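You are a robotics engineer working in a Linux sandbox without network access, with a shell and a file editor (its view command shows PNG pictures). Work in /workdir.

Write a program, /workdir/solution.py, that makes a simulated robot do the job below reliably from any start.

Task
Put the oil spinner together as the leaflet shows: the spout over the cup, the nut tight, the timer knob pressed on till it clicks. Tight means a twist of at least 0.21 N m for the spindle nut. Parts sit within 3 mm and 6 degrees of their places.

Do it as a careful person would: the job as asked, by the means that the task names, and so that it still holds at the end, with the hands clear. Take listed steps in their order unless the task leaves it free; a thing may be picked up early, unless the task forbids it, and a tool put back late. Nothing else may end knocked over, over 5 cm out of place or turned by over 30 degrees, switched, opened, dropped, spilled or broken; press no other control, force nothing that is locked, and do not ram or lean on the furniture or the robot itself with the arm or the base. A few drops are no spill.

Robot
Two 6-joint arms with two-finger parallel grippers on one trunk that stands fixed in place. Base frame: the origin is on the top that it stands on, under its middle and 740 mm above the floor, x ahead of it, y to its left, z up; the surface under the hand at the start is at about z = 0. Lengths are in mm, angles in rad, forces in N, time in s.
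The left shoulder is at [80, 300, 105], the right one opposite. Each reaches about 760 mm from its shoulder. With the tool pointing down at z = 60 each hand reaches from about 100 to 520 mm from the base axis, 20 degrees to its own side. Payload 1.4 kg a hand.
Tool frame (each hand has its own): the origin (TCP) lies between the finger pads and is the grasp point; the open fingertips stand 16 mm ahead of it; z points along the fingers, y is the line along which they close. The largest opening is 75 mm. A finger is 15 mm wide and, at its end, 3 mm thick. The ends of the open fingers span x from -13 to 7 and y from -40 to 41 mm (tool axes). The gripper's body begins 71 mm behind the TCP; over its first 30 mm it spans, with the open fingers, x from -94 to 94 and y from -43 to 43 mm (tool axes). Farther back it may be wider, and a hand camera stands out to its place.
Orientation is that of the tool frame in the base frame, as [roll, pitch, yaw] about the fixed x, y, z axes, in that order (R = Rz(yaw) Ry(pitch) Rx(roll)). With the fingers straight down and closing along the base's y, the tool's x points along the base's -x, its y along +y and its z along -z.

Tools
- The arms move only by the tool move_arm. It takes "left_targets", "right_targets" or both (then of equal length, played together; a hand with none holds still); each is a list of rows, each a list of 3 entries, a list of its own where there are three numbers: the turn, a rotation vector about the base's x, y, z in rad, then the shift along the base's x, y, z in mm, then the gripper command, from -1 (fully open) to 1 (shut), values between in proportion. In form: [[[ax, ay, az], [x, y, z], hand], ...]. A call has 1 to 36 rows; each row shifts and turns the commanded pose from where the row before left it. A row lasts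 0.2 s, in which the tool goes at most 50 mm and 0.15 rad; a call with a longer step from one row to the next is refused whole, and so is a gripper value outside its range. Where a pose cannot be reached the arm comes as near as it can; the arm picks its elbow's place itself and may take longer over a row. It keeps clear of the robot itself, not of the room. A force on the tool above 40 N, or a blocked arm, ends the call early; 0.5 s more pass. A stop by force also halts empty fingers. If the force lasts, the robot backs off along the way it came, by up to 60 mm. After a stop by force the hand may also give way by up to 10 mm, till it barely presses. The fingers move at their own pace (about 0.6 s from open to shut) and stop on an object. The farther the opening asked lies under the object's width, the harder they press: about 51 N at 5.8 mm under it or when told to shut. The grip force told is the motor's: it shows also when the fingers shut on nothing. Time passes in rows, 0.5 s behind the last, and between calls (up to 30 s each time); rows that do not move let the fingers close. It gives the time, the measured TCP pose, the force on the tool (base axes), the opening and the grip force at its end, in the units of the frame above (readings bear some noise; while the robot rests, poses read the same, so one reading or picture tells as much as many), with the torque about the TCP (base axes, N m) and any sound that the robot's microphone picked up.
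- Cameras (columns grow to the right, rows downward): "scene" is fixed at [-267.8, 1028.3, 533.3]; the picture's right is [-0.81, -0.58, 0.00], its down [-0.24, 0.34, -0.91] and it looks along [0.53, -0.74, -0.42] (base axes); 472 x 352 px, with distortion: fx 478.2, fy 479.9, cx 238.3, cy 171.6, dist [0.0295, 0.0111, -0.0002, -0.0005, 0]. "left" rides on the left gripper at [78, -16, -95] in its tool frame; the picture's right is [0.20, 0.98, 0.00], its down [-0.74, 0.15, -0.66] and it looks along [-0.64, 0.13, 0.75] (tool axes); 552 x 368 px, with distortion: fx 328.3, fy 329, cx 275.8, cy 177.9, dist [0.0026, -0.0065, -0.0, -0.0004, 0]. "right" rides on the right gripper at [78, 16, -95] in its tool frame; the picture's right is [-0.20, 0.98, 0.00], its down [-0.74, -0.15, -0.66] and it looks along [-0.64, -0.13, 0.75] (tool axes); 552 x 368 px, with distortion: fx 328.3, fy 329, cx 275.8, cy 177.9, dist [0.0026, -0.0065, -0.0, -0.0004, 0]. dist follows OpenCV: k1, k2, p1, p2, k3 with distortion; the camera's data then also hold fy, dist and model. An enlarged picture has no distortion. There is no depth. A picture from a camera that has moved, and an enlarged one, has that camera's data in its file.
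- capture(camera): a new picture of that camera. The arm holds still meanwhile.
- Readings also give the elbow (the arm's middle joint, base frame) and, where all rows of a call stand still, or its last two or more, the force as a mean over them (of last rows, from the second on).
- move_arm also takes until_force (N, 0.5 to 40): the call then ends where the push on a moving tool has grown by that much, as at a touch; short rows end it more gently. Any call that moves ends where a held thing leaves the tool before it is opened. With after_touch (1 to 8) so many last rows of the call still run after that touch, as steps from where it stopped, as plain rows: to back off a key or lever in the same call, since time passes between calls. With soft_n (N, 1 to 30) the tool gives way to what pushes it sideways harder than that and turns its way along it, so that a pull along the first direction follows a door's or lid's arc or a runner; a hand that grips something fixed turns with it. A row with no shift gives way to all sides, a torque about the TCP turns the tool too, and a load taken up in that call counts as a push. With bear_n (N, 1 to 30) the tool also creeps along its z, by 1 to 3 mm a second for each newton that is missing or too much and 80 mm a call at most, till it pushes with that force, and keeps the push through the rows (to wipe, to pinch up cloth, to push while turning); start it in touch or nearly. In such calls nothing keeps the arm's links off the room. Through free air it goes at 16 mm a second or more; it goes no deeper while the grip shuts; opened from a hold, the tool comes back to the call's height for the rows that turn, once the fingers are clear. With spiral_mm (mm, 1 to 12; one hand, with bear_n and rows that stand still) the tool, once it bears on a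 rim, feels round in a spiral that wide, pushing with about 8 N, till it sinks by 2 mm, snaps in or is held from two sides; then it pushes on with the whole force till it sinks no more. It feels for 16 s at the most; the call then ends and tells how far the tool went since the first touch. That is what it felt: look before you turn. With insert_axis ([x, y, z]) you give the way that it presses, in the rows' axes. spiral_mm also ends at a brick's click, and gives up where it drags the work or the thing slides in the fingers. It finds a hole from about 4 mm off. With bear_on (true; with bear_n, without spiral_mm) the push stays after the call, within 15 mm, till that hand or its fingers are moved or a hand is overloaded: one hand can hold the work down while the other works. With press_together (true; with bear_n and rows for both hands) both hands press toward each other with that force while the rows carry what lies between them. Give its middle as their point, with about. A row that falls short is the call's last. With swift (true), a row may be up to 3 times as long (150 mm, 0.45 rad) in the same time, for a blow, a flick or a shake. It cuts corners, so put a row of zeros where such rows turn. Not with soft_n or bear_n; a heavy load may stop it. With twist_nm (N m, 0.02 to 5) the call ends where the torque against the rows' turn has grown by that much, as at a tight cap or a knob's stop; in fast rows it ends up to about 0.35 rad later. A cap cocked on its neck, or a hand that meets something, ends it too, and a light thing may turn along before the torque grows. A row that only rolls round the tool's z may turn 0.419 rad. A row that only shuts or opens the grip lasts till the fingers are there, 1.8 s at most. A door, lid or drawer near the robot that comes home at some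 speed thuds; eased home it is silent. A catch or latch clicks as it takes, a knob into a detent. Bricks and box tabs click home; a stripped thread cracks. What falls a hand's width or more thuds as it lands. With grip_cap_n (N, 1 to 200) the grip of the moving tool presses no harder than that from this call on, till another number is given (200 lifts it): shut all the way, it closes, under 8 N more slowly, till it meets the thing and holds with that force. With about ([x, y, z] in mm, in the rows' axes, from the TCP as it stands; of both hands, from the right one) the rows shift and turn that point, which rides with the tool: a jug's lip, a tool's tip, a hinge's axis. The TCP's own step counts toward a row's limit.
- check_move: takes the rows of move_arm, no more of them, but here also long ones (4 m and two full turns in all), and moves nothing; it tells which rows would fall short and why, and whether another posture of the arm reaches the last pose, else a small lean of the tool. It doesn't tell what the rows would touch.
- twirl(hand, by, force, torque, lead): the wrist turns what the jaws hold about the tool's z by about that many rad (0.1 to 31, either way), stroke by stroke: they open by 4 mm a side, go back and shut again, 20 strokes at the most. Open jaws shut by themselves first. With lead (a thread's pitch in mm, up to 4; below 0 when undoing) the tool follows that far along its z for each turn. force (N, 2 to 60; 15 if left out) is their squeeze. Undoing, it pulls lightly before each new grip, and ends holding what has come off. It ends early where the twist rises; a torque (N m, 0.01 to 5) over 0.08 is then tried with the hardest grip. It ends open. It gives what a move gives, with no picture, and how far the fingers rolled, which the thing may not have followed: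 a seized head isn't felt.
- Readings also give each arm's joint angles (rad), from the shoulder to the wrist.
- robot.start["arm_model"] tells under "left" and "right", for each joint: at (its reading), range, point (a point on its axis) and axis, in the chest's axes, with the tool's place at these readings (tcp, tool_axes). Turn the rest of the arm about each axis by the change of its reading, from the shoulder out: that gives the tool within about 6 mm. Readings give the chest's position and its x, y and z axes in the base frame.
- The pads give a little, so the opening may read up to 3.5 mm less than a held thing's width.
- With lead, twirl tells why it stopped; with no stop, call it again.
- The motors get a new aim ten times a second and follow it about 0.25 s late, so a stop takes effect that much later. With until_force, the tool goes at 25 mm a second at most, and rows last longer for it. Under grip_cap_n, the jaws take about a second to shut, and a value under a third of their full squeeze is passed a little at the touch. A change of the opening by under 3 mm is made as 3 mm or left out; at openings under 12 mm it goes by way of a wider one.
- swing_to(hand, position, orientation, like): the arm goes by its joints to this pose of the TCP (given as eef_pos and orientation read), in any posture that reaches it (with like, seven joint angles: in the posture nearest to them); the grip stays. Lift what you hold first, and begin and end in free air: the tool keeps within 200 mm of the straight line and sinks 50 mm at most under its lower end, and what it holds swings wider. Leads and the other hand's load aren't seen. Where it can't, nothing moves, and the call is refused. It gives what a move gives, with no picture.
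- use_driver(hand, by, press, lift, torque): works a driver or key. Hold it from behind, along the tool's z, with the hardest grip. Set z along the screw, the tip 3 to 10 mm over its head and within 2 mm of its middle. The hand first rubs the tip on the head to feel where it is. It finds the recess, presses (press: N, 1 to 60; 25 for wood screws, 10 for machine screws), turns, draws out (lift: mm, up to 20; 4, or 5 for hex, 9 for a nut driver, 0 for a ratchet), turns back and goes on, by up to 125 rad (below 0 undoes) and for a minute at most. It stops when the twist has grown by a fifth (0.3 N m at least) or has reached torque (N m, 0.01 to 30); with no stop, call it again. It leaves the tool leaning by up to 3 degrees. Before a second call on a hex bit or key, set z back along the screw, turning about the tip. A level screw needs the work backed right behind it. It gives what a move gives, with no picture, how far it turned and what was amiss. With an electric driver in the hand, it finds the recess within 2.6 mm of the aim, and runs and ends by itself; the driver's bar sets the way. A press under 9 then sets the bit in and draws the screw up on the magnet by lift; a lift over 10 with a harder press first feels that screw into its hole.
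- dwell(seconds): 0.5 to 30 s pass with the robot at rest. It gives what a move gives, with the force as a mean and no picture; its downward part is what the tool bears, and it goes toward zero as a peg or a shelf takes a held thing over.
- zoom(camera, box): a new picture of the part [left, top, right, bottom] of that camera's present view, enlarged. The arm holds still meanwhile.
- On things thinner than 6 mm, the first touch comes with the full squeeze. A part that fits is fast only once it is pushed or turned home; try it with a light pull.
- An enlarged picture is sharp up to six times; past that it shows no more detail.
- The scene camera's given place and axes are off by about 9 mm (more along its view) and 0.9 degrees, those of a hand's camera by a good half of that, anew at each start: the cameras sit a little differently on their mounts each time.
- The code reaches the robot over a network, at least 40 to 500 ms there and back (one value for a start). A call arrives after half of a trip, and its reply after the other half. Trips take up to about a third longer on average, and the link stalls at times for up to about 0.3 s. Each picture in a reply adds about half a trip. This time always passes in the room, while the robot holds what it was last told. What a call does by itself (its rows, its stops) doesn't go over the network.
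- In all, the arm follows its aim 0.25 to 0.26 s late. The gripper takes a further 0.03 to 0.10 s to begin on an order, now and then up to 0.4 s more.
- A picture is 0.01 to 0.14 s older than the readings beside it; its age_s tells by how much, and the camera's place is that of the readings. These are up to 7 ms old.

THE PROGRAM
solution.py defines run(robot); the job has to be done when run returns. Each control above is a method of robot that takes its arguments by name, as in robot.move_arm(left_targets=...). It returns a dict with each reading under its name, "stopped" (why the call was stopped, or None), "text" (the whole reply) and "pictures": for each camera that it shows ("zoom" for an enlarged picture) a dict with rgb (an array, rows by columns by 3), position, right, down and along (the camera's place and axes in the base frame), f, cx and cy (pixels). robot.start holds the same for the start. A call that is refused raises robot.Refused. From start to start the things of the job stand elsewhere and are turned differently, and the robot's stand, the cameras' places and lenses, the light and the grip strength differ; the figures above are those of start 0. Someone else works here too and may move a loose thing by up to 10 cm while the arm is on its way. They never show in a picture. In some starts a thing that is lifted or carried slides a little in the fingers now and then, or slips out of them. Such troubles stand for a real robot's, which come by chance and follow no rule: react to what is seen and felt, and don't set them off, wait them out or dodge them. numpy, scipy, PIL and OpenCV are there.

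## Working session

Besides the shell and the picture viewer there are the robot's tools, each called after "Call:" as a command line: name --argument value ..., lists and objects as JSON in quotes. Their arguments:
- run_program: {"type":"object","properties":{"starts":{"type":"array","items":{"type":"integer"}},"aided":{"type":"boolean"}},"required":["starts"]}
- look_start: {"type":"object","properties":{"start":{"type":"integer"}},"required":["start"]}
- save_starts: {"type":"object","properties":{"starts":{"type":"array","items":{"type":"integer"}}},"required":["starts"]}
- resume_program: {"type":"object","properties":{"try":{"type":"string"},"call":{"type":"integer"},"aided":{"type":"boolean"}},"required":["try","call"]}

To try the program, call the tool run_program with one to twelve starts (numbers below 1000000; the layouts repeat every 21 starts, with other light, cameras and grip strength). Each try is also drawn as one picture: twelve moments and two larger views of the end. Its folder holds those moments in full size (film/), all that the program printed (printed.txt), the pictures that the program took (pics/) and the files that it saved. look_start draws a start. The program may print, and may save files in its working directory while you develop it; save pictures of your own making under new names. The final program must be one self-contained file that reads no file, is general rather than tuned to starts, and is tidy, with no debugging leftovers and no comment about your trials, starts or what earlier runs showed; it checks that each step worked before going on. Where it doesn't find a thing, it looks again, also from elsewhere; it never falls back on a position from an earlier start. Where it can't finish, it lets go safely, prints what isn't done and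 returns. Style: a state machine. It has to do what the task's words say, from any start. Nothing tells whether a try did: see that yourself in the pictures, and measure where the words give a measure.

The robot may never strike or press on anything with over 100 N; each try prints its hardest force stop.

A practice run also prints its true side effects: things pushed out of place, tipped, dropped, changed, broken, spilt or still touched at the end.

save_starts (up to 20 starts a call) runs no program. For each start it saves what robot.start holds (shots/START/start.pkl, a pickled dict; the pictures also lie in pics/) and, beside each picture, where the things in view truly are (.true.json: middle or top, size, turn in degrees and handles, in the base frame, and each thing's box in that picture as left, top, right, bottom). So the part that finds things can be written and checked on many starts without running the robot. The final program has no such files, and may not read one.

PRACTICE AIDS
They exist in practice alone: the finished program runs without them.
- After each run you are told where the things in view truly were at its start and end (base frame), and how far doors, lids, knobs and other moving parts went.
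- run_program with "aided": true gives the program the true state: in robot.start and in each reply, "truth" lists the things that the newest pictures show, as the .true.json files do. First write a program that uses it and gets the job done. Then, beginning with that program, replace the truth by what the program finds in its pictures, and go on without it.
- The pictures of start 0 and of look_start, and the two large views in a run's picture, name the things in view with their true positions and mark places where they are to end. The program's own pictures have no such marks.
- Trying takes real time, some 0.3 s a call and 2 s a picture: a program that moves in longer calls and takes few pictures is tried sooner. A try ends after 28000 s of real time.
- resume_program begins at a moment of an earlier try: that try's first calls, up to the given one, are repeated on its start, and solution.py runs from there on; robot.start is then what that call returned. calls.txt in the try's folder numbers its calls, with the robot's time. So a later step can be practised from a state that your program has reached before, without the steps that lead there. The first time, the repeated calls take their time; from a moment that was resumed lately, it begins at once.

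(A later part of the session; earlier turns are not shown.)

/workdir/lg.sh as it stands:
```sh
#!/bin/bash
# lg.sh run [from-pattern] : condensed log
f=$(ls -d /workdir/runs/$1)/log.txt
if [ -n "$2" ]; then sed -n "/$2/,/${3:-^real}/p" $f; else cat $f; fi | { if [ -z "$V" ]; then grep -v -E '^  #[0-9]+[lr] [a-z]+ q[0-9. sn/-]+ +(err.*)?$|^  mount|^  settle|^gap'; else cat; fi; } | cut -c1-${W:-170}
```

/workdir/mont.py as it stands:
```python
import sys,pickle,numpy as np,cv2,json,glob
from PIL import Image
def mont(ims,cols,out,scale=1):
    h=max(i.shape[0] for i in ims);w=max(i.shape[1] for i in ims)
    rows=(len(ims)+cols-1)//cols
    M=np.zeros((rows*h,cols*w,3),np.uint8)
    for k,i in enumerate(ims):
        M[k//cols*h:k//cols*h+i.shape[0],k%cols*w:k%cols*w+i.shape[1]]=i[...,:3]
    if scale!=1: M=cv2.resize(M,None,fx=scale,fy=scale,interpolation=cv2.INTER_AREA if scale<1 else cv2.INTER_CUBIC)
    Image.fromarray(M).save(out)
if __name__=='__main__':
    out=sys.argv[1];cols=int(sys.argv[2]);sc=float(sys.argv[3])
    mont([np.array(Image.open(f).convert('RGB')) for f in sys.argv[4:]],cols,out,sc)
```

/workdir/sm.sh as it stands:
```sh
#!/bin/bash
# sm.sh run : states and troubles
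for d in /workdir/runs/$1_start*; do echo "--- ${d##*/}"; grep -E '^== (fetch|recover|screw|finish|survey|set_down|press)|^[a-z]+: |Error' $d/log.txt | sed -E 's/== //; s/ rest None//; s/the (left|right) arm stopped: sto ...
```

```bash
cd /workdir; for s in 3 5 14 8 7 19 17; do echo "--- $s $(grep '^stroke' runs/020_start$s/log.txt | head -1)"; grep -E "^turn" runs/020_start$s/log.txt | python3 -c "
import sys,re
for l in sys.stdin:
    m=re.match(r'turn (\d+) (\w)\w+ (\w)\w+ (-?\d+) \[(.*?)\] F\[(.*?)\] T\[(.*?)\] \[(.*?)\] \(\[(.*?)\], (.*?),',l)
    print(m[1]+m[2]+m[3], m[4]+'d', 'z'+m[5].split()[2], 'T'+m[7].split()[2], m[9].split()[2][:3], m[10], end=' | ')
print()
"; done; grep -n "twist_nm" runs/020_start2/calls.txt | head -5 | cut -c1-300
```

```text
--- 3 stroke left 59.99999999999999 0.0 -119.99999999999999
0FF 120d z6.5 T6. 226 -111.0 | 1FF 120d z6.1 T9. 225 135.0 | 2FF 120d z5.7 T7. 225 16.0 | 3FT 120d z5.2 T2. 224 -104.0 | 4TF 50d z3.8 T10. 224 -156.0 | 5FF 120d z3.6 T10. 224 86.0 | 6FF 120d z3.1 T5. 223 -33.0 | 7FT 120d z2.7 T0. 223 -151.0 | 8TF 50d z2.2 T4. 223 159.0 | 9FT 18d z2. T-9. 223 142.0 | 10TF 50d z2. T4. 223 91.0 | 11FT 9d z1.8 T-7. 223 82.0 | 12TF 50d z3. T9. 222 30.0 | 13FF 120d z2.9 T7. 222 -90.0 | 14FT 88d z2.4 T-6. 222 -176.0 | 15TF 50d z2.1 T7. 221 136.0 | 16FT 98d z2.4 T-5. 221 39.0 | 17TF 50d z2. T10. 221 -11.0 | 18FT 14d z1.8 T-6. 221 -27.0 | 19TF 50d z1.8 T12. 221 -77.0 | 20FF 119d z3.3 T9. 220 165.0 | 21FT 12d z2.8 T-9. 220 157.0 | 22TF 50d z2.8 T10. 220 106.0 | 23FF 120d z2.6 T4. 220 -14.0 | 24FT 10d z1.4 T-6. 220 -23.0 | 25TF 50d z1.3 T9. 219 -75.0 | 26FF 120d z1.1 T9. 219 165.0 | 27FT 35d z0.7 T-4. 219 130.0 | 28TF 49d z-0.5 T8. 219 81.0 | 29FT 24d z-0.5 T-28. 219 54.0 | 
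--- 5 stroke left 50.0 23.999999999999996 -102.0
0FF 125d z5.9 T6. 226 -15.0 | 1FF 125d z5.4 T7. 225 -140.0 | 2FF 125d z5. T5. 225 96.0 | 3FT 20d z4.5 T-4. 225 77.0 | 4TF 50d z4.7 T4. 224 26.0 | 5FT 11d z4.5 T-10. 224 15.0 | 6TF 50d z4.5 T10. 224 -36.0 | 7FT 11d z4.3 T-6. 224 -48.0 | 8TF 50d z4.2 T8. 224 -100.0 | 9FF 125d z4. T10. 224 134.0 | 10FT 16d z3.5 T-3. 224 120.0 | 11TF 50d z3.5 T10. 223 69.0 | 12FF 125d z3.4 T7. 223 -56.0 | 13FF 125d z3. T8. 222 -176.0 | 14FF 126d z2.5 T10. 222 64.0 | 15FF 126d z2.1 T5. 222 -56.0 | 16FF 125d z1.9 T10. 221 -176.0 | 17FF 125d z1.4 T8. 221 68.0 | 18FT 124d z1. T-5. 220 -53.0 | 19TF 50d z0.5 T9. 220 -101.0 | 20FF 125d z0.3 T4. 220 132.0 | 21FT 19d z-0. T-7. 220 118.0 | 22TF 50d z-0. T8. 220 67.0 | 23FT 11d z-0. T-5. 220 56.0 | 24TF 49d z-0.3 T6. 219 6.0 | 25FT 16d z-0.3 T-5. 219 -9.0 | 26TF 50d z-0.3 T9. 219 -63.0 | 27FT 19d z-0.3 T-9. 219 -83.0 | 28TF 49d z-0.9 T6. 219 -135.0 | 29FT 8d z-0.9 T-10. 219 -145.0 | 30TF 49d z-0.9 T13. 219 165.0 | 31FT 5d z-0.9 T-17. 219 158.0 | 32TT 32d z-1.3 T-33. 219 124.0 | 
--- 14 stroke right 55.0 90.0 -29.999999999999996
0FF 119d z7.5 T6. 226 -73.0 | 1FF 119d z7.1 T4. 225 167.0 | 2FF 119d z6.6 T6. 225 47.0 | 3FT 19d z6.2 T-8. 225 27.0 | 4TF 50d z6.4 T2. 224 -24.0 | 5FF 119d z6.2 T5. 224 -143.0 | 6FF 119d z5.7 T5. 224 100.0 | 7FT 30d z5.3 T-6. 224 72.0 | 8TF 49d z5. T8. 223 21.0 | 9FF 119d z4.8 T6. 223 -100.0 | 10FT 14d z4.3 T-2. 223 -114.0 | 11TF 50d z4.3 T6. 223 -165.0 | 12FF 120d z4.1 T2. 222 75.0 | 13FT 29d z3.7 T-9. 222 46.0 | 14TF 50d z3.6 T6. 222 -5.0 | 15FT 19d z3.4 T-2. 222 -25.0 | 16TF 50d z3.9 T8. 222 -76.0 | 17FT 30d z3.7 T-7. 222 -105.0 | 18TF 49d z3.6 T7. 222 -156.0 | 19FT 15d z3.4 T-9. 221 -172.0 | 20TF 50d z3.7 T3. 221 137.0 | 21FF 120d z3.5 T8. 221 17.0 | 22FT 22d z3.1 T-3. 221 -2.0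 | 23TF 50d z3. T5. 221 -52.0 | 24FF 120d z2.1 T6. 220 -170.0 | 25FF 119d z1.7 T8. 220 76.0 | 26FT 20d z1.3 T-4. 220 62.0 | 27TF 49d z1.2 T6. 220 13.0 | 28FF 119d z2. T6. 219 -102.0 | 29FT 30d z1.6 T-5. 219 -124.0 | 30TF 50d z1.4 T8. 219 -175.0 | 31FT 27d z1.3 T-4. 219 160.0 | 32TF 49d z0.9 T10. 219 110.0 | 33FT 9d z0.7 T-25. 219 101.0 | 34TT 27d z0.7 T-22. 219 74.0 | 
--- 8 stroke left 45.0 35.999999999999986 -84.0
0FF 119d z6.1 T11. 226 69.0 | 1FF 119d z5.7 T10. 225 -49.0 | 2FF 119d z5.3 T8. 225 -167.0 | 3FF 119d z4.8 T10. 224 75.0 | 4FF 119d z5. T7. 224 -41.0 | 5FF 119d z4.5 T6. 224 -158.0 | 6FF 119d z4.1 T4. 223 83.0 | 7FF 119d z3.7 T12. 223 -37.0 | 8FF 119d z3.3 T6. 222 -157.0 | 9FT 19d z2.9 T-5. 222 -178.0 | 10TF 50d z2.8 T7. 222 131.0 | 11FT 18d z2.6 T-3. 222 113.0 | 12TF 50d z2.3 T6. 222 62.0 | 13FF 119d z2.1 T10. 221 -58.0 | 14FF 118d z1.7 T9. 221 -177.0 | 15FF 118d z1.3 T7. 221 64.0 | 16FF 119d z1. T7. 220 -55.0 | 17FF 119d z0.6 T7. 220 -175.0 | 18FF 119d z0.2 T8. 219 67.0 | 19FF 119d z0. T6. 219 -48.0 | 20FT 52d z-0.5 T-13. 219 -96.0 | 21TF 48d z-0.5 T19. 219 -145.0 | 22TT 4d z-0.5 T-30. 219 -148.0 | 
--- 7 stroke right 55.0 119.99999999999999 0.0
0FF 120d z5.7 T7. 226 74.0 | 1FF 119d z5.2 T6. 225 -32.0 | 2FF 119d z4.8 T7. 225 -144.0 | 3FT 113d z4.4 T-9. 224 109.0 | 4TF 48d z4.4 T10. 224 60.0 | 5FT 25d z4.2 T-5. 224 36.0 | 6TF 49d z4.1 T8. 224 -14.0 | 7FT 18d z4. T-3. 224 -29.0 | 8TF 49d z4.5 T10. 224 -79.0 | 9FT 102d z4.4 T-6. 223 -177.0 | 10TF 49d z4. T5. 223 134.0 | 11FF 119d z3.8 T5. 223 17.0 | 12FT 95d z3. T-6. 223 -76.0 | 13TF 49d z2.7 T5. 222 -125.0 | 14FT 18d z2.5 T-10. 222 -138.0 | 15TF 49d z2.4 T7. 222 171.0 | 16FF 120d z2.1 T4. 222 50.0 | 17FF 119d z1.7 T6. 221 -66.0 | 18FF 119d z1.3 T6. 221 179.0 | 19FT 111d z0.9 T-7. 221 80.0 | 20TF 49d z1. T8. 220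 30.0 | 21FF 119d z0.8 T3. 220 -76.0 | 22FT 105d z0.4 T-8. 220 -172.0 | 23TF 49d z-0. T8. 220 142.0 | 24FT 17d z1.2 T-7. 220 132.0 | 25TF 50d z1.2 T8. 219 82.0 | 26FT 12d z1. T-9. 219 72.0 | 27TF 50d z1. T8. 219 20.0 | 28FF 119d z-0.9 T10. 219 -99.0 | 29FT 9d z-0.9 T-16. 219 -109.0 | 30TF 50d z-0.9 T15. 219 -160.0 | 31FT 2d z-0.9 T-30. 219 -164.0 | 32TT 2d z-0.9 T-20. 219 -167.0 | 
--- 19 stroke left 45.0 30.000000000000004 -84.0
0FF 113d z6.6 T4. 226 -98.0 | 1FF 113d z6.2 T7. 225 147.0 | 2FF 113d z5.8 T7. 225 34.0 | 3FF 114d z5.4 T8. 224 -79.0 | 4FF 113d z5.4 T8. 224 169.0 | 5FF 113d z5. T9. 224 54.0 | 6FF 114d z4.6 T8. 223 -60.0 | 7FF 113d z4.2 T5. 223 -173.0 | 8FF 113d z4. T9. 222 75.0 | 9FT 20d z3.6 T-8. 222 56.0 | 10TF 49d z3.5 T6. 222 7.0 | 11FT 17d z3.4 T-7. 222 -10.0 | 12TF 50d z3. T1. 222 -62.0 | 13FT 15d z2.8 T-8. 222 -77.0 | 14TF 50d z2.8 T2. 222 -127.0 | 15FT 16d z2.6 T-7. 222 -144.0 | 16TF 50d z2.6 T9. 222 166.0 | 17FT 17d z2.4 T-9. 221 149.0 | 18TF 50d z2.4 T7. 221 98.0 | 19FT 17d z2.2 T-6. 221 80.0 | 20TF 49d z2.2 T10. 221 29.0 | 21FT 41d z2. T-9. 221 -14.0 | 22TF 49d z1.9 T4. 221 -63.0 | 23FF 113d z1.7 T8. 220 -178.0 | 24FF 113d z2.6 T7. 220 70.0 | 25FF 114d z2.2 T7. 220 -41.0 | 26FF 113d z1.8 T9. 219 -155.0 | 27FF 113d z1.4 T8. 219 91.0 | 28FT 56d z0.1 T-35. 219 35.0 | 29TT 2d z0. T-22. 219 33.0 | 
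--- 17 stroke right 50.0 119.99999999999999 0.0
0FF 119d z5.4 T10. 226 -73.0 | 1FF 119d z5. T8. 225 167.0 | 2FF 119d z4.5 T7. 225 49.0 | 3FT 19d z4.1 T-8. 225 30.0 | 4TF 49d z4.6 T8. 225 -19.0 | 5FF 119d z4.4 T4. 224 -136.0 | 6FT 24d z4. T-4. 224 -159.0 | 7TF 49d z3.9 T4. 224 151.0 | 8FF 119d z3.5 T2. 223 32.0 | 9FT 18d z3.1 T-5. 223 16.0 | 10TF 49d z3. T7. 223 -35.0 | 11FF 119d z2.8 T10. 223 -156.0 | 12FF 119d z2.2 T9. 222 84.0 | 13FT 19d z1.8 T-4. 222 64.0 | 14TF 50d z1.7 T10. 222 15.0 | 15FF 120d z1.6 T6. 222 -104.0 | 16FT 18d z0.9 T-8. 222 -122.0 | 17TF 49d z0.8 T9. 221 -172.0 | 18FF 119d z0.7 T0. 221 71.0 | 19FT 20d z0.2 T-4. 221 54.0 | 20TF 49d z1.8 T7. 221 5.0 | 21FF 119d z1.7 T5. 220 -114.0 | 22FT 25d z1.2 T-7. 220 -138.0 | 23TF 50d z1.1 T6. 220 172.0 | 24FF 119d z-0. T9. 220 50.0 | 25FT 29d z-0. T-7. 220 24.0 | 26TF 49d z-0. T8. 220 -25.0 | 27FF 119d z-0. T8. 219 -141.0 | 28FT 19d z-1.2 T-5. 219 -158.0 | 29TF 50d z-1.2 T10. 219 152.0 | 30FT 9d z-1.2 T-11. 219 143.0 | 31TF 49d z-1.2 T12. 219 94.0 | 32FT 2d z-1.5 T-20. 219 92.0 | 
```

```bash
cd /workdir; V=1 ./lg.sh 020_start6 "^turn 27" "== screw" | tail -22; ls runs/020_start6 | head -20; ls runs/020_start6 | grep -E "o5[01]"
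```

```text
  settle [-0.9 -0.7 -0.5  0.5  0.   0.1]
gap 30.9 53.0
turn 28 True False 49 [-0.6 -0.   0.7] F[-1.1 -1.1  0.1] T[18. -1.  6.] [ 0.2  2.3  0.4  0.3 -0.2  0. ] ([394.0, 165.0, 221.0], 135.0, 0)
  settle [ 0.4  0.3  1.  -0.2 -0.4 -0.1]
gap 30.4 53.2
  #502 move_arm STOP stopped in row 6 (left hand): the torque grew by the amount asked; the commanded pose is now the measured one ['stopped in row 6 (left hand): the tor
turn 29 False True 14 [-0.6 -0.   0.5] F[-2.3  1.5  2.7] T[ 0. 11. -4.] [ 1.6 -0.1  1.8 -0.6 -0.8  0. ] ([394.0, 165.0, 221.0], 128.0, 0)
  settle [-1.5  1.9 -2.4 -0.2 -0.6  2.7]
  settle [-0.8 -0.3 -1.4  0.7 -0.5  1.2]
gap 30.9 52.7
turn 30 True False 50 [-0.6 -0.   0.5] F[-2.  -0.6 -0.5] T[  2. -14.   5.] [ 0.4  2.3 -1.8  0.6 -0.4  0. ] ([394.0, 165.0, 221.0], 71.0, 0)
  settle [-0.1  1.5 -5.5  0.2  0.8 -0. ]
  settle [-0.7  1.7 -2.5 -0.2  0.9  0. ]
  settle [-0.3 -1.1 -0.1 -0.4 -0.5 -0. ]
gap 30.8 53.3
  #513 move_arm STOP stopped in row 8 (left hand): the torque grew by the amount asked; the commanded pose is now the measured one ['stopped in row 8 (left hand): the tor
turn 31 False True 23 [-0.6 -0.   0.3] F[-1.5  1.3  0.7] T[-6. 23. -2.] [ 0.4 -0.9  1.6 -0.5 -0.5  0. ] ([394.0, 165.0, 221.0], 50.0, 0)
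  #516l drum q0.94 s3 n41 9/-/5  err [ 6.  -5.9 -1.7] tilt 0.2/0 yaw 0.2
  #517l drum q0.94 s1 n41 9/-/5  err [ 6.  -5.9 -1.7] tilt 0.2/0 yaw 0.2
nut: it is not on the spindle
== recover nut #517 t1053
== screw nut #518 t1055
calls.txt
film
film.png
log.pkl
log.txt
o005l.jpg
o007l.jpg
o009l.jpg
o011l.jpg
o014r.jpg
o016r.jpg
o019l.jpg
o021l.jpg
o023l.jpg
o025l.jpg
o028r.jpg
o030r.jpg
o032r.jpg
o034r.jpg
o036r.jpg
o516l.jpg
o517l.jpg
```

```bash
cd /workdir; for s in 15 13 17; do W=2500 ./sm.sh 020 | grep -A1 "020_start$s\$"; done
```

```text
--- 020_start15
survey base #19 t39 | cup #38 t93 left/35 m22 | drum #82 t169 left/45 m20 rest [458.4 409.8   5.8] | set_down drum #93 t186 | drum #107 t212 left/45 m22 | seal #149 t278 left/25 m11 | hub #189 t336 left/25 m11 | basket #232 t399 left/35 m9 | basket: the left arm cannot reach there | basket: it cannot be seated as it is held | set_down basket #247 t422 | basket: it is no longer where it lay | basket #274 t476 left/35 m9 | basket: it does not line up | basket: it does not line up | basket: it does not line up | set_down basket #557 t744 | basket #581 t785 left/35 m9 | nut #625 t852 left/50 m10 | screw nut #691 t925 | lid #733 t1019 right/55 m21 | lid: it does not go in | lid:  the held thing left the tool | lid: it does not sit right | lid #1090 t1414 right/65 m21 | lid: it is no longer where it lay | lid: no arm can bring it to its place | lid: no arm can bring it to its place | lid: no arm can bring it to its place | lid: no arm can bring it to its place | lid: no arm can bring it to its place | finish lid #1103 t1447 | 
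--- 020_start13
survey base #21 t54 | cup #70 t201 left/-0 m11 | knob: it is no longer where it lay | knob #120 t344 left/-30 m9 rest [255. 100.   4.] | set_down knob #132 t360 | drum #148 t400 left/50 m13 rest [440.2 368.1   8.4] | set_down drum #159 t417 | drum #174 t449 left/55 m11 | seal #214 t528 right/30 m11 | hub #249 t606 left/-0 m11 rest [305. 200.   4.] | set_down hub #259 t620 | hub #272 t648 right/30 m12 | hub:  the arm was blocked (hand on something outside) | hub: the spinner is not to be seen | hub: the spinner is not to be seen | set_down hub #430 t952 | hub: the right arm stopped: out of reach | hub #458 t1006 right/30 m12 | hub: it is no longer where it lay | hub #474 t1040 left/40 m12 | basket #519 t1113 right/40 m9 | nut #567 t1194 right/35 m13 | screw nut #609 t1254 | lid #798 t1666 right/40 m21 | lid:  the held thing left the tool | lid #821 t1704 right/40 m21 | knob #888 t1846 right/-35 m6 | 
--- 020_start17
survey base #16 t39 | cup #31 t78 left/15 m19 | cup:  the held thing left the tool | cup #52 t112 left/15 m19 | knob #91 t201 left/-0 m8 rest [123.6  51.1  60.3] | knob: it is no longer where it lay | knob #106 t255 left/-0 m8 rest [123.5  51.3  60.3] | set_down knob #117 t272 | drum #137 t312 left/45 m20 rest [457.4 296.1   6. ] | set_down drum #149 t329 | drum: it is no longer where it lay | drum #169 t367 left/45 m22 | drum: it does not sit right | drum #222 t463 left/45 m22 | seal #267 t541 left/30 m11 | hub #301 t598 left/30 m12 | basket #340 t655 right/35 m9 | nut #384 t722 right/30 m14 | screw nut #431 t780 | lid #600 t1151 right/35 m21 | knob #641 t1212 left/55 m7 | press knob #743 t1309 | knob: the left arm stopped: out of reach | press knob #776 t1344 | knob:  the arm was blocked | knob: the left arm stopped: out of reach | knob: the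 left arm stopped: out of reach | knob: the left arm stopped: out of reach | knob: the left arm stopped: out of reach | knob: the left arm stopped: out of reach | set_down knob #790 t1361 | knob #811 t1404 left/40 m6 | knob:  the force on the tool passed its limit at 43 N (the readings are from after the stop) | finish knob #849 t1454 | set_down knob #849 t1454 | 
```

```bash
cd /workdir; python3 mont.py /tmp/m.png 2 1 runs/020_start6/o516l.jpg runs/020_start6/o517l.jpg; cat dev/e_eyes.py
```

```text
# ---------------------------------------------------------------- looking

LYING_TILT = {"base": 0.15, "cup": 2, "drum": 0.7, "seal": 8, "hub": 9, "basket": 3.5, "nut": 3, "lid": 3, "knob": 9}
GOOD_FIT = 0.46
# For a part to count as found: its least candidate score, its least number of edge points, and the least share of
# them that must show on each of its first pieces. Parts that others could be mistaken for come first.
PROOF = {"base": (0.15, 70, (0.33, 0.33)), "drum": (0.3, 80, (0.6, 0.6)), "basket": (0.3, 80, (0.62, 0.62)),
         "lid": (0.35, 60, (0.6, 0, 0.45)), "hub": (0.4, 26, (0.5, 0.3)), "cup": (0.5, 50, (0.5, 0.55)),
         "seal": (0.7, 24, (0.65,)), "nut": (0.35, 22, (0.35, 0, 0.25)), "knob": (0.45, 28, (0.47, 0.55))}


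def lying_doubt(name, shift):
    return spread([shift, shift, 0.2 if name == "base" else 4.5], [LYING_TILT[name]] * 2 + [15])


def ring_kernel(inner, outer):
    y, x = np.mgrid[-int(outer) - 1:int(outer) + 2, -int(outer) - 1:int(outer) + 2]
    radius = np.hypot(x, y)
    ring = ramp(radius, inner - 1, inner) * ramp(radius, outer + 1, outer)
    return (ring / ring.sum()).astype(np.float32), np.arctan2(y, x)


def smear(image, kernel):
    return cv2.filter2D(image.astype(np.float32), -1, kernel.astype(np.float32), borderType=cv2.BORDER_CONSTANT)


class Eyes:
    """Takes pictures with the hand cameras, finds parts in them and updates the world."""

    def __init__(self, robot, world, arms, rng):
        self.robot, self.world, self.arms, self.rng = robot, world, arms, rng
        self.spout_found = False
        self.blank = {hand: Picture(hand, robot.start["pictures"][hand]) for hand in HANDS}

    def capture(self, hand):
        return Picture(hand, self.robot.capture(camera=hand)["pictures"][hand])

    def zoom(self, hand, points, border=12.0):
        """A picture enlarged round some points of the base frame."""
        whole = self.blank[hand]
        seen = apply(inverse(self.world.camera(hand)), points)
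        pixels = np.clip(whole.project(seen), 0, whole.size)
        low, high = pixels.min(0), pixels.max(0)
        scale = whole.focal[0] / max(seen[:, 2].mean(), 60)
        share = np.clip(((high - low + 2 * border * scale) / whole.size).max(), max(0.18, scale / 3.5), 1)
        if share > 0.9:
            return self.capture(hand)
        corner = np.clip((low + high - share * whole.size) / 2, 0, (1 - share) * whole.size)
        box = [int(value) for value in (*corner, *(corner + share * whole.size))]
        return Picture(hand, self.robot.zoom(camera=hand, box=box)["pictures"]["zoom"])

    def visibility(self, hand, name, solids=None):
        """A test of which points of a part, at some pose in the camera, can be seen."""
        camera = self.world.camera(hand)

        def visible(points, pose):
            own = behind_solids(inverse(pose)[:3, 3], points, solids or SHAPES[name].opaque)
            return ~own & ~self.world.hidden(camera[None, :3, 3], apply(camera @ pose, points), [name])
        return visible

    def open_image(self, picture, pixels):
        """Which pixels the camera's own gripper leaves free."""
        mount = self.world.mount(picture.hand)
        rays = np.concatenate([(pixels - picture.centre) / picture.focal, np.ones(pixels.shape[:-1] + (1,))], -1)
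        return picture.contains(pixels) & ~behind_gripper(mount[:3, 3], apply(mount, 500 * rays.reshape(-1, 3)),
                                                          self.world.gap[picture.hand], 1.5).reshape(pixels.shape[:-1])

    def calibrate_mount(self, picture):
        """Finds the camera's place on the gripper from the open fingertips."""
        guess, covariance = self.world.expect(picture.hand, picture.hand)
        fit = fit_model(picture, guess, covariance, FINGERTIPS, lambda points, _: np.ones(len(points), bool), self.rng)
        if fit and min(fit.share(0), fit.share(1)) > 0.5:
            self.world.update(picture.hand, picture.hand, fit)

    def track(self, picture, name):
        """Fits a part near where it is believed to be; the fit if it is a good one, else None."""
        world, pieces, visible = self.world, SHAPES[name].pieces, self.visibility(picture.hand, name)
        guess, covariance = world.expect(picture.hand, name)
        lying = world.carrier[name] is None and not (name == "base" and world.sure(name))
        fit = fit_model(picture, guess, covariance * 1.5, pieces, visible, self.rng, 0.3 if lying else 0.65)
        if not fit or fit.lines.count < 16:
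            return None
        for angle in (6, 14):
            if world.carrier[name] in HANDS and (fit.quality < 0.58 or fit.surprise > 24):
                slide = world.about_pads(name, spread([6, 2, 6], [4, angle, 4]))
                slid = fit_model(picture, guess, covariance + slide, pieces, visible, self.rng, 0.5)
                if slid and slid.lines.count >= 38 and slid.quality > max(0.6, fit.quality + 0.15 * (fit.surprise <= 24) - 0.02):
                    world.loosen(name, slide)
                    fit = slid
        if fit.quality < GOOD_FIT or fit.surprise > 24:
            if world.carrier[name] is None and fit.lines.count >= 1.3 * PROOF[name][1]:
                world.evidence[name] *= 0.7 if world.sure(name) and fit.quality > 0.25 else 0.3
            return None
        world.update(picture.hand, name, fit)
        world.evidence[name] = min(world.evidence[name] + fit.quality * min(fit.lines.count / PROOF[name][1], 1), 2.5)
        return fit

    def track_all(self, picture):
        """Tracks the known parts, the spinner and what is on it first; gives the names of those that were seen."""
        names = sorted(self.world.poses, key=lambda name: (
            name != "base", self.world.carrier[name] != "base", -SHAPES[name].radius))
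        fits = {name: self.track(picture, name) for name in names}
        seen = {name for name, fit in fits.items() if fit}
        return seen | {"spout"} if "drum" in seen and self.track_spout(picture) else seen

    def look(self, hand, points=None, border=12.0):
        """Takes a picture, enlarged round the points if they are given, and tracks the parts in it."""
        return self.track_all(self.capture(hand) if points is None else self.zoom(hand, points, border))

    def skin(self, name):
        return apply(self.world.pose(name), SHAPES[name].skin)

    def candidates(self, picture, name, count=3):
        """Places, with scores, where the picture laid onto the plane of a part's top shows its circle and colour."""
        shape, back = SHAPES[name], inverse(self.world.camera(picture.hand))
        cell = 2.5 if shape.radius > 50 else 1.5
        xs, ys = np.arange(-60, 700, cell), np.arange(-560, 560, cell) + inverse(back)[1, 3]
        grid = np.stack([*np.meshgrid(xs, ys), np.full((len(ys), len(xs)), shape.height + 5.0)], -1)
        seen = apply(back, grid.reshape(-1, 3)).reshape(grid.shape)
        pixels = picture.project(seen)
        coarse = np.stack(np.meshgrid(np.arange(0, picture.size[0], 4), np.arange(0, picture.size[1], 4)), -1)
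        free = cv2.erode(self.open_image(picture, coarse.astype(float)).astype(np.float32), np.ones((3, 3)))
        valid = (picture.sample(pixels / 4, free) > 0.5) & (seen[..., 2] > 40) & (np.linalg.norm(seen, axis=-1) < 640)
        flat = picture.sample(pixels)
        root_image = cv2.GaussianBlur(np.sqrt(flat + 0.01), (0, 0), 0.7)
        dx, dy = cv2.Sobel(root_image, -1, 1, 0) / 8, cv2.Sobel(root_image, -1, 0, 1) / 8
        weight = valid / ((dx * dx + dy * dy).sum(-1) + 0.012 ** 2)
        radius = shape.radius / cell
        ring, angle = ring_kernel(radius * 0.97 - 0.3, radius * 1.03 + 0.3)
        cover = smear(valid, ring)
        roundness = (smear(weight * (dx * dx - dy * dy).sum(-1), ring * np.cos(2 * angle))
                     + smear(weight * 2 * (dx * dy).sum(-1), ring * np.sin(2 * angle))) / np.maximum(cover, 0.7)
        match = colour_match(flat, shape.colour) * valid
        if name in ("base", "cup"):
            foot = picture.project(seen - 0.8 * shape.height * back[:3, 2])
            match *= np.maximum(colour_match(picture.sample(foot), shape.colour), picture.sample(foot / 4, free) < 0.5)
        disc = ring_kernel(radius * 0.35, radius * 0.8)[0]
        inside = smear(match, disc) / np.maximum(smear(valid, disc), 0.5)
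        score = np.maximum(roundness, 0) * inside
        if shape.colour != "steel":
            around = ring_kernel(radius * 1.2, radius * 1.7)[0]
            score += 0.4 * inside * np.maximum(inside - smear(match, around) / np.maximum(smear(valid, around), 0.1), 0)
        score *= (cover > 0.4) & (grid[..., 0] > 10) & (grid[..., 0] < 650) & (abs(grid[..., 1]) < 760)
        for other in self.world.poses:
            if name not in (other, "base") and self.world.carrier[other] is None and self.world.evidence[other] > 0.4:
                for x, y, taken, *_ in SHAPES[other].solids:
                    middle = apply(self.world.pose(other), [[x, y, 0]])[0]
                    score *= np.linalg.norm(grid[..., :2] - middle[:2], axis=-1) > 0.8 * (taken + shape.radius) - 10
        rows, columns = np.nonzero((score == maximum_filter(score, int(1.5 * radius) | 1)) & (score > 0.06))
        order = np.argsort(-score[rows, columns])[:count]
        return [(score[rows[k], columns[k]], grid[rows[k], columns[k]] - shape.height * UP) for k in order]

    def timer_yaw(self, picture, place):
        """The side of the spinner's base on which its blue timer box stands."""
        yaws = np.arange(0, 2 * PI, 5 * DEG)
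        box = block(np.linspace(105, 140, 4), np.linspace(-24, 24, 5), (20, 53))
        points = apply(inverse(self.world.camera(picture.hand)) @ frame(place, turn(2, yaws)), box)
        pixels = picture.project(points)
        body = picture.project(apply(inverse(self.world.camera(picture.hand)) @ frame(place), lathe((98, 0), (98, 90))))
        mask = np.ones(picture.rgb.shape[:2], np.float32)
        cv2.fillConvexPoly(mask, cv2.convexHull(body.astype(np.int32)), 0)
        usable = picture.sample(pixels, mask) * self.open_image(picture, pixels)
        blue = (usable * (colour_match(picture.sample(pixels), "blue") - 0.35)).mean(1)
        return yaws[blue.argmax()], blue.max()

    def fit_new(self, picture, name, pose):
        camera = self.world.camera(picture.hand)
        guess = inverse(camera) @ shifted(pose, -5 * UP * (name == "base"))
        ray = -inverse(guess)[:3, 3]
        doubt = lying_doubt(name, 2.5 + SHAPES[name].radius / 25)
        covariance = np.diag(np.hypot(doubt, spread(0, 2.5 if name == "base" else 0.7)) ** 2)
        covariance[:3, :3] += np.outer(ray, ray) * (0.05 if name == "base" else 0.015) ** 2
        return fit_model(picture, guess, covariance, SHAPES[name].pieces, self.visibility(picture.hand, name), self.rng)

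    def adopt(self, picture, name, fit):
        pose = self.world.camera(picture.hand) @ fit.pose
        upright = frame([*pose[:2, 3], 0 if name == "base" else 4], turn(2, yaw_of(pose)))
        self.world.put(name, upright, lying_doubt(name, 40))
        self.spout_found &= name != "drum"
        self.world.update(picture.hand, name, fit)

    def spot(self, picture, names):
        """Looks for parts anywhere in a picture; gives (name, score, place) for what deserves another look."""
        hints = []
        for name in (name for name in PROOF if name in names):
            least, count, shares = PROOF[name]
            for score, place in self.candidates(picture, name):
                yaw, blue = self.timer_yaw(picture, place) if name == "base" else (0, 1)
                fit = self.fit_new(picture, name, frame(place, turn(2, yaw))) if score > least and blue > 0.03 else None
                evidence = min(fit.quality * np.sqrt(score), 0.8) if fit else 0
                if (evidence > self.world.evidence[name] and fit.surprise < 17 and fit.lines.count >= count
                        and all(fit.share(index) >= share for index, share in enumerate(shares))):
                    self.adopt(picture, name, fit)
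                    self.world.evidence[name] = evidence
                    hints.append((name, 2.0, self.world.position(name)))
                    break
                if score > 0.6 * least and (name == "base" or fit and fit.quality > 0.45):
                    hints.append((name, score, place))
        return hints

    def spot_loaded_base(self, picture):
        """Looks all round its last place for a spinner that has been moved with the drum on it."""
        world = self.world
        before, pose, evidence, found = world.snapshot(), world.pose("base"), dict(world.evidence), []
        for shift in block(range(-90, 91, 45), range(-90, 91, 45), [0]):
            world.put("base", shifted(pose, shift), lying_doubt("base", 18))
            fits = [self.track(picture, name) for name in ("base", "drum")]
            if all(fits):
                found.append((sum(fit.weight.sum() for fit in fits), world.snapshot()))
            world.restore(before)
            world.evidence = dict(evidence)
        support, best = max(found, key=lambda pair: pair[0], default=(0, None))
        if support > 90:
            world.restore(best)
            world.evidence["base"] = 0.7

    def spout_turns(self, picture, pose, span):
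        """The turns of a drum, within some span either way, at which the picture shows something like its spout."""
        yaws = np.arange(-span, span, 0.75 * DEG)
        along = apply(frame(rot=turn(2, yaws)), block(np.linspace(99, 124, 8), [0], [9]))
        axis = apply(pose, along)
        across = np.cross(axis[:, -1:] - axis[:, :1], axis)
        across /= np.linalg.norm(across, axis=-1, keepdims=True)
        colours = [np.sqrt(picture.sample(picture.project(axis + offset * across)) + 0.01) for offset in (-8, -4, 4, 8)]
        sides = [np.linalg.norm(np.median(colours[a] - colours[b], axis=1), axis=-1) for a, b in ((0, 1), (3, 2))]
        visible = self.visibility(picture.hand, "drum", SHAPES["drum"].solids[:1])
        free = visible(along.reshape(-1, 3), pose).reshape(-1, 8) & picture.contains(picture.project(axis), 10)
        score = np.sqrt(sides[0] * sides[1]) * (free.mean(1) > 0.7)
        peaks = np.nonzero((score == maximum_filter1d(score, 15, mode="wrap")) & (score > 0.04))[0]
        return yaws[peaks[np.argsort(-score[peaks])[:4]]]

    def track_spout(self, picture):
        """Fits the spout of a drum that has just been tracked; tells whether it was seen."""
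        world, visible = self.world, self.visibility(picture.hand, "drum")
        pose, covariance = world.expect(picture.hand, "drum")

        def fit_spout(yaw, doubt):
            fit = fit_model(picture, pose @ frame(rot=turn(2, yaw)), doubt, [SPOUT], visible, self.rng)
            return (fit.quality * min(fit.lines.count / 18, 1) * (fit.surprise < 16) if fit else 0.0), fit

        quality, fit = fit_spout(0.0, 1.5 * covariance) if self.spout_found else (0.0, None)
        if quality < 0.58 and (fit or not self.spout_found):
            turned = [fit_spout(yaw, np.diag(spread(0.4, [0.1, 0.1, 1]) ** 2))
                      for yaw in self.spout_turns(picture, pose, 25 * DEG if self.spout_found else PI)]
            best, other = max(turned, key=lambda pair: pair[0], default=(0.0, None))
            if best > max(quality + 0.12, 0.53):
                world.spin("drum", yaw_of(inverse(pose) @ other.pose), 4 * DEG)
                quality, fit, self.spout_found = best, other, True
        if quality > 0.44:
            world.update(picture.hand, "drum", fit)
        return quality > 0.44

    def viewpoints(self, hand, targets, distances, slopes, worth=None, spotlight=False, apart=None, most_shared=1.0,
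                   margin=22.0):
        """Yields free joint angles at which a camera sees most of some points, with which it sees, the best first.

        slopes is the range of the view's angle below the level. With spotlight each try aims at
        one of the points, not at their middle. apart is a direction that the view should not share:
        the cosine between them stays under most_shared.
        """
        world, arm, rng, count = self.world, self.arms[hand], self.rng, 30000
        worth = np.ones(len(targets)) if worth is None else worth
        aims = targets[rng.choice(len(targets), count, p=worth / worth.sum())] if spotlight else targets.mean(0)
        slope, distance = rng.uniform(*slopes, count) * DEG, rng.uniform(*distances, count)
        sight = turn(2, rng.uniform(-PI, PI, count)) @ turn(1, PI / 2 + slope)
        rot = sight @ turn(2, rng.uniform(-PI, PI, count)) @ turn(0, -rng.uniform(0, 0.3, count))
        cameras = frame(aims - distance[:, None] * sight[..., 2], rot)
        tools = cameras @ inverse(world.mount(hand))
        joints = arm.solve(tools)
        floor, shared = world.unexplored, abs(sight[..., 2] @ (np.zeros(3) if apart is None else apart))
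        keep = np.nonzero((joint_room(joints) > 0.08) & (np.minimum(tools, cameras)[:, 2, 3] > floor + margin + 12)
                          & (shared < most_shared))[0][:900]
        if not len(keep):
            return
        cameras, joints = cameras[keep], joints[keep]
        points = apply(inverse(cameras), targets)
        pixels = self.blank[hand].project(points) * 1.06 - 0.06 * self.blank[hand].centre
        sees = (points[..., 2] > 60) & (np.linalg.norm(points, axis=-1) < 1.35 * distances[1])
        for rows in (slice(first, first + 50) for first in range(0, len(keep), 50)):
            sees[rows] &= self.open_image(self.blank[hand], pixels[rows])
            sees[rows] &= ~world.hidden(cameras[rows, None, :3, 3], targets[None], hands=[OTHER[hand]])
        score = (sees * worth).sum(1) / worth.sum()
        score = score / max(score.max(), 1e-6) - 0.04 * np.linalg.norm(joints - arm.joints, axis=1) - 0.6 * shared[keep] ** 2
        order = [k for k in np.argsort(-score) if sees[k].any()][:300]
        for first in range(0, len(order), 50):
            batch = np.array(order[first:first + 50])
            for k in batch[world.clearance(hand, joints[batch], held=arm.held(), floor=floor) > margin]:
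                yield joints[k], sees[k]

    def view(self, hand, *wishes, **options):
        """Moves a camera to a viewpoint; gives which of the points it sees there, or None."""
        viewpoints = islice(self.viewpoints(hand, *wishes, **options), 4)
        return next((sees for joints, sees in viewpoints if self.arms[hand].travel(joints)), None)

    def search(self, names, cells, worth, pictures):
        """Looks over the table, the likelier cells first, until each of some parts has been seen twice."""
        world, hand, hinted = self.world, None, []
        for _ in range(pictures):
            missing = [name for name in names if not self.world.sure(name)]
            if not missing:
                break
            split = world.position("base")[1] / 2 if "base" in world.poses else 0.0
            weights = worth @ [name in missing for name in SHAPES]
            shares = {side: weights * (0.02 + ramp(SIDE[side] * (cells[:, 1] - split), -90, 60)) + 1e-9 for side in HANDS}
            free = [side for side in HANDS if not world.held(side)]
            last, hand = hand, max(free, key=lambda side: shares[side].sum() * (2.2 if side == hand else 1))
            if hand != last and len(free) == 2:
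                self.arms[OTHER[hand]].park()
            few = np.argsort(-shares[hand])[:160]
            far = (350, 500) if "base" in missing else (250, 400)
            loaded = "base" in missing and world.carrier.get("drum") == "base"
            sees = self.view(hand, cells[few], far, (30, 60) if loaded else (45, 90), shares[hand][few], spotlight=True)
            if sees is None:
                worth[few[:40]] *= 0.5
                continue
            worth[few[sees]] *= 0.12
            picture = self.capture(hand)
            self.calibrate_mount(picture)
            if "base" not in self.track_all(picture) and loaded:
                self.spot_loaded_base(picture)
                continue
            for name, score, place in self.spot(picture, [name for name in missing if not self.world.sure(name)]):
                if score >= 2 or not any(other == name and np.linalg.norm(place - seen) < 45 for other, seen in hinted):
                    hinted.append((name, place))
                    shape = SHAPES[name]
                    ring = place + lathe((shape.footprint + 22, shape.height + 5), (shape.footprint + 22, 10), steps=6)
                    cells = np.vstack([cells, ring])
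                    worth = np.vstack([worth, np.outer(np.full(len(ring), score), [other == name for other in SHAPES])])
        return all(self.world.sure(name) for name in names)

    def find(self, names, pictures):
        """Searches the whole table; round the spinner and near a part's last known place first."""
        world = self.world
        cells = block(np.arange(50, 580, 35), np.arange(-700, 701, 35), [45 if "base" in names else 15])
        worth = np.zeros((len(cells), len(SHAPES)))
        for index, name in enumerate(SHAPES):
            if name == "base":
                worth[:, index] = np.exp(-0.5 * ((cells[:, :2] - [320, 0]) ** 2 / np.array([110, 190]) ** 2).sum(1))
            elif "base" in world.poses:
                away = np.linalg.norm((cells - world.position("base"))[:, :2] * [0.6, 1], axis=1)
                worth[:, index] = np.exp(-0.5 * ((away - 320) / 150) ** 2) * (away > 100) * 0.25
            if name in world.poses:
                near = np.linalg.norm((cells - world.position(name))[:, :2], axis=1)
                worth[:, index] = 0.1 * worth[:, index] + np.exp(-0.5 * (near / 70) ** 2)
        return self.search(names, cells, worth * [name in names for name in SHAPES], pictures)

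    def find_spout(self):
        """Looks round the drum's foot until its spout has been seen."""
        world, worth = self.world, np.ones(36)
        for _ in range(7):
            if self.spout_found:
                break
            middle = world.position("drum")
            points = middle + lathe((108, 10), steps=36)
            hand = HANDS[int(worth @ points[:, 1] / worth.sum() + self.rng.normal(0, 60) < 110)]
            self.arms[OTHER[hand]].park()
            sees = self.view(hand, points, (230, 380), (22, 70), worth, spotlight=True)
            if sees is not None:
                worth[sees] *= 0.1
                self.look(hand, np.vstack([self.skin("drum"), points[sees]]), 20)
        return self.spout_found
```

View /tmp/m.png

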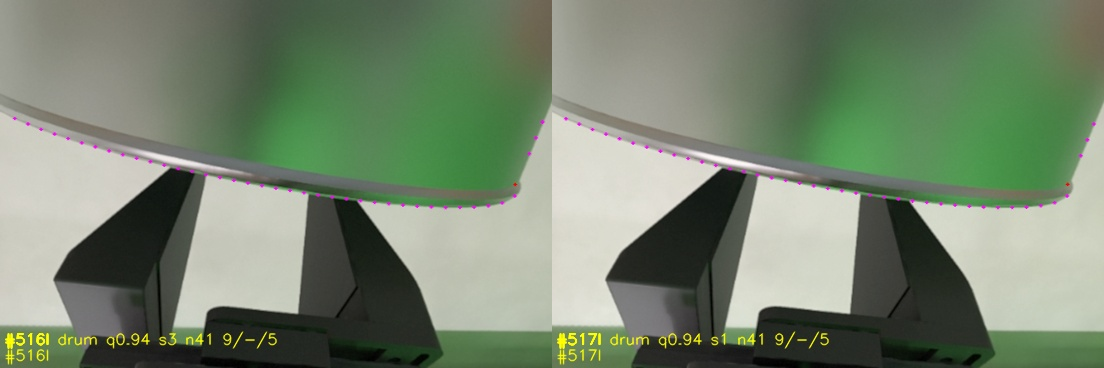

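```bash
cd /workdir; V=1 W=150 ./lg.sh 020_start17 "== fetch drum #137" "== fetch seal" | grep -v -E "^  settle|^gap|^  mount|^doubt" | grep -v -E "^  #[0-9]+[lr] (cup|seal|hub|basket|nut|lid|knob|base) " | head -120
```

```text
== fetch drum #137 t312 left lean 45 m20 rest [457.4 296.1   6. ]
  #141l drum q0.83 s2 n82 9/8/5  err [ 4.2 -1.3 -2.1] tilt 0.2/0 yaw -166.5
  #143l drum q0.81 s2 n68 8/8/6  err [ 4.2 -1.3 -2.1] tilt 0.2/0 yaw -166.5
  #146l drum q0.82 s2 n49 9/9/6  err [ 4.2 -1.3 -2.1] tilt 0.2/0 yaw -166.5
  #149l drum q0.85 s0 n39 9/-/6  err [ 8.8  6.9 -2.6] tilt 0.3/0 yaw -173.1
== set_down drum #149 t329
  #152l drum q0.83 s1 n49 9/8/7  err [10.5 -8.7 -1.9] tilt 0.9/1 yaw -175.5
touch 6 lag -1.3 [ 0.7 -0.6  2.  -0.2 -0.1 -0. ] F[ 1.9  0.6 -2.8] T[-18.  30.   1.]
touch 9 lag 0.4 [-0.1 -0.9  0.9 -0.3  0.1 -0. ] F[ 0.7  0.7 -3.5] T[-13.  29.  -1.]
touch 12 lag 3.0 [-1.1 -1.5  0.7 -0.3  0.2  0.2] F[0.6 2.8 0. ] T[-10.  36.   1.]
touch 15 lag 5.8 [-1.1 -2.3  0.8 -0.4  0.3  0.3] F[-0.2  0.7  3.5] T[ 2. 51. -1.]
== choose drum #160 t350
  #163l drum q0.80 s24 n150 7/9/-/8 REJ 
drum: it is no longer where it lay
== recover drum #163 t358
== choose drum #163 t358
  #165l drum q0.74 s5 n159 5/9/-/8  err [ 4.5 -2.6 -2.1] tilt 0.6/0 yaw 173.7
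  #167l drum q0.77 s1 n142 7/10/3/7  err [ 6.  -2.9 -0.5] tilt 0.5/0 yaw 174.4
  #169l drum q0.76 s12 n159 7/9/8/7  err [ 4.4 -2.  -1.9] tilt 0.4/0 yaw 174.5
== fetch drum #169 t367 left lean 45 m22 rest None
  #173l drum q0.86 s1 n84 9/9/6  err [ 4.5 -2.  -2.2] tilt 0.5/0 yaw 175.1
  #175l drum q0.88 s6 n67 9/9/7  err [ 4.5 -2.  -2.2] tilt 0.5/0 yaw 174.2
  #177l drum q0.83 s0 n50 9/9/7  err [ 4.5 -2.  -2.3] tilt 0.5/0 yaw 174.1
  #180l drum q0.82 s0 n46 9/9/5  err [ 4.6 -1.  -1.3] tilt 0.3/0 yaw 174.3
== carry drum #180 t382
  #183l drum q0.84 s1 n46 9/8/6  err [ 2.7  6.1 -5.3] tilt 0.7/0 yaw 173.7
  #185l drum q0.85 s1 n48 9/8/8  err [ 1.9  7.5 -4.9] tilt 0.7/0 yaw 177.6
  #186r drum q0.70 s16 n57 8/-/7  err [ 2.3  3.  -2.6] tilt 0.6/0 yaw 172.9
  #188l drum q0.86 s1 n46 9/8/7  err [ 2.7  3.2 -2.6] tilt 0.5/0 yaw 173.3
  #189r drum q0.82 s4 n55 8/-/8  err [ 1.8  3.5 -1.8] tilt 0.3/0 yaw 173.4
align [-0.1 -0.2 -0.7 -0.1 -0.2  0. ] 0.2 ['base', 'drum']
spout views [(np.float64(0.8), 0), (np.float64(0.76), 25)]
  #193r drum q0.79 s8 n120 7/9/8  err [ 2.3  0.7 -0.1] tilt 0.2/0 yaw 174.8
  #196r drum q0.86 s9 n117 9/9/7  err [ 1.1  1.5 -1.2] tilt 0.4/1 yaw 175.9
  #199l drum q0.85 s1 n46 9/8/6  err [ 3.9  1.7 -2.3] tilt 0.3/0 yaw 176.1
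  #200r drum q0.82 s6 n25 -/-/8  err [ 1.5  1.7 -3. ] tilt 0.6/0 yaw 175.8
== enter drum #200 t425
  #203l drum q0.87 s0 n48 9/8/7  err [ 1.3  2.  -2.7] tilt 0.2/1 yaw 175.2
  #204r drum q0.83 s3 n23 -/-/8  err [ 1.1  1.9 -2.2] tilt 0.3/1 yaw 175.2
align [ 1.1 -0.3 -0.2 -0.1  0.4 -0. ] 0.3 ['base', 'drum']
descend -3 [ 0.9 -0.6  2.   0.   0.6  0.1] F[ 0.  -1.  -0.8] T[17. 27.  3.]
  #206l drum q0.87 s0 n44 9/8/8  err [ 1.2  1.4 -2. ] tilt 0.4/1 yaw 175.2
  #207r drum q0.84 s12 n84 9/8/8  err [ 0.9  1.3 -1.1] tilt 0.7/1 yaw 175.7
entered [  0.8  -0.5 -12.1  -0.    0.8   0.5]
== lower drum #207 t431
== check drum #209 t435
  #212l drum q0.79 s1 n102 8/9/8  err [ 0.8  1.1 -5. ] tilt 0.9/0 yaw 175.4
  #212l spout q0.58 s5 n25 6 err [ 1.4  1.6 -5.2] tilt 0.7/0 yaw -164.1
CHECK drum {'drum', 'base', 'cup', 'spout', 'lid'} [-0.8  1.4 -5.1  0.4 -0.7 20.7]
  #215r drum q0.80 s12 n192 8/9/8  err [ 2.   2.5 -4.4] tilt 0.5/0 yaw -164.0
CHECK drum {'drum', 'base', 'cup', 'spout', 'lid'} [-1.   2.3 -4.3  0.  -0.7 20.8]
  #218l drum q0.59 s4 n152 7/5/7  err [ 2.   2.2 -4.1] tilt 0.5/0 yaw -163.7
CHECK drum {'drum', 'base', 'spout', 'basket', 'cup', 'lid'} [-0.7  1.7 -4.   0.1 -0.7 21.3]
drum: it does not sit right
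== recover drum #218 t457
== choose drum #219 t459
  #222l drum q0.66 s3 n122 5/8/8/7  err [ 1.9  2.1 -3.9] tilt 0.5/0 yaw -163.4
== fetch drum #222 t463 left lean 45 m22 rest None
  #226l drum q0.74 s15 n79 8/7/8  err [ 1.7  2.1 -3.4] tilt 0.5/0 yaw -163.2
  #229l drum q0.82 s3 n65 8/9/8  err [ 1.7  2.  -3.5] tilt 0.5/0 yaw -163.2
  #231l drum q0.73 s17 n48 8/5/8  err [ 1.6  2.1 -3.1] tilt 0.5/0 yaw -162.9
  #235l drum q0.83 s1 n45 9/7/8  err [ 5.5 -2.1 -2.6] tilt 1.2/2 yaw -168.5
== carry drum #235 t481
spout views [(np.float64(0.8), 0), (np.float64(0.76), 25)]
  #238r drum q0.87 s8 n87 9/9/9/3  err [ 1.9  1.  -1. ] tilt 0.3/0 yaw -169.1
  #241r drum q0.85 s3 n90 8/9/9/4  err [ 1.9 -0.1 -0.5] tilt 0.4/0 yaw -168.7
  #244l drum q0.80 s0 n48 9/8/6  err [ 3.4  1.2 -2.3] tilt 1.3/1 yaw -169.3
  #245r drum q0.76 s4 n96 6/9/8  err [ 1.1  2.  -2. ] tilt 1.6/1 yaw -169.5
== enter drum #245 t500
  #248l drum q0.82 s0 n47 9/8/6  err [ 1.1  2.6 -2.2] tilt 0.1/1 yaw -169.1
  #249r drum q0.78 s3 n82 7/9/7  err [ 0.9  2.3 -1.8] tilt 0.2/1 yaw -169.2
align [ 1.1  0.5  1.3  0.1  0.  -0.4] 0.3 ['base', 'drum']
descend -3 [ 1.3  0.1  2.5  0.3  0.2 -0.3] F[ 0.2 -1.   1.6] T[31. 27.  6.]
  #251l drum q0.81 s0 n45 9/8/7  err [ 1.1  0.4 -1.4] tilt 0.4/1 yaw -169.2
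  #252r drum q0.79 s2 n94 8/8/8  err [ 1.4  1.2 -1.6] tilt 0.2/1 yaw -169.6
entered [  1.4  -0.2 -12.6   0.1   0.3  -0.7]
== lower drum #252 t506
== check drum #254 t510
  #257l drum q0.79 s0 n139 7/9/8  err [ 1.8  2.1 -1.7] tilt 0.5/0 yaw -168.8
CHECK drum {'drum', 'base', 'basket', 'cup', 'lid', 'knob'} [-0.9  0.3 -0.9 -0.1 -0.6  0.1]
  #260r drum q0.84 s7 n138 8/9/7  err [ 1.5  2.  -1.2] tilt 0.2/0 yaw -168.1
CHECK drum {'drum', 'base', 'basket', 'knob', 'cup', 'hub', 'lid'} [-1.1 -0.4 -1.6 -0.2 -0.3  0.8]
  #263l drum q0.81 s3 n99 8/9/8  err [ 1.5  1.6 -1.7] tilt 0.3/0 yaw -168.4
CHECK drum {'drum', 'base', 'basket', 'knob', 'cup', 'hub', 'lid'} [-1.1 -0.3 -1.5 -0.1 -0.4  0.3]
== choose drum #263 t534
== fetch seal #267 t541 left lean 30 m11 rest None
```

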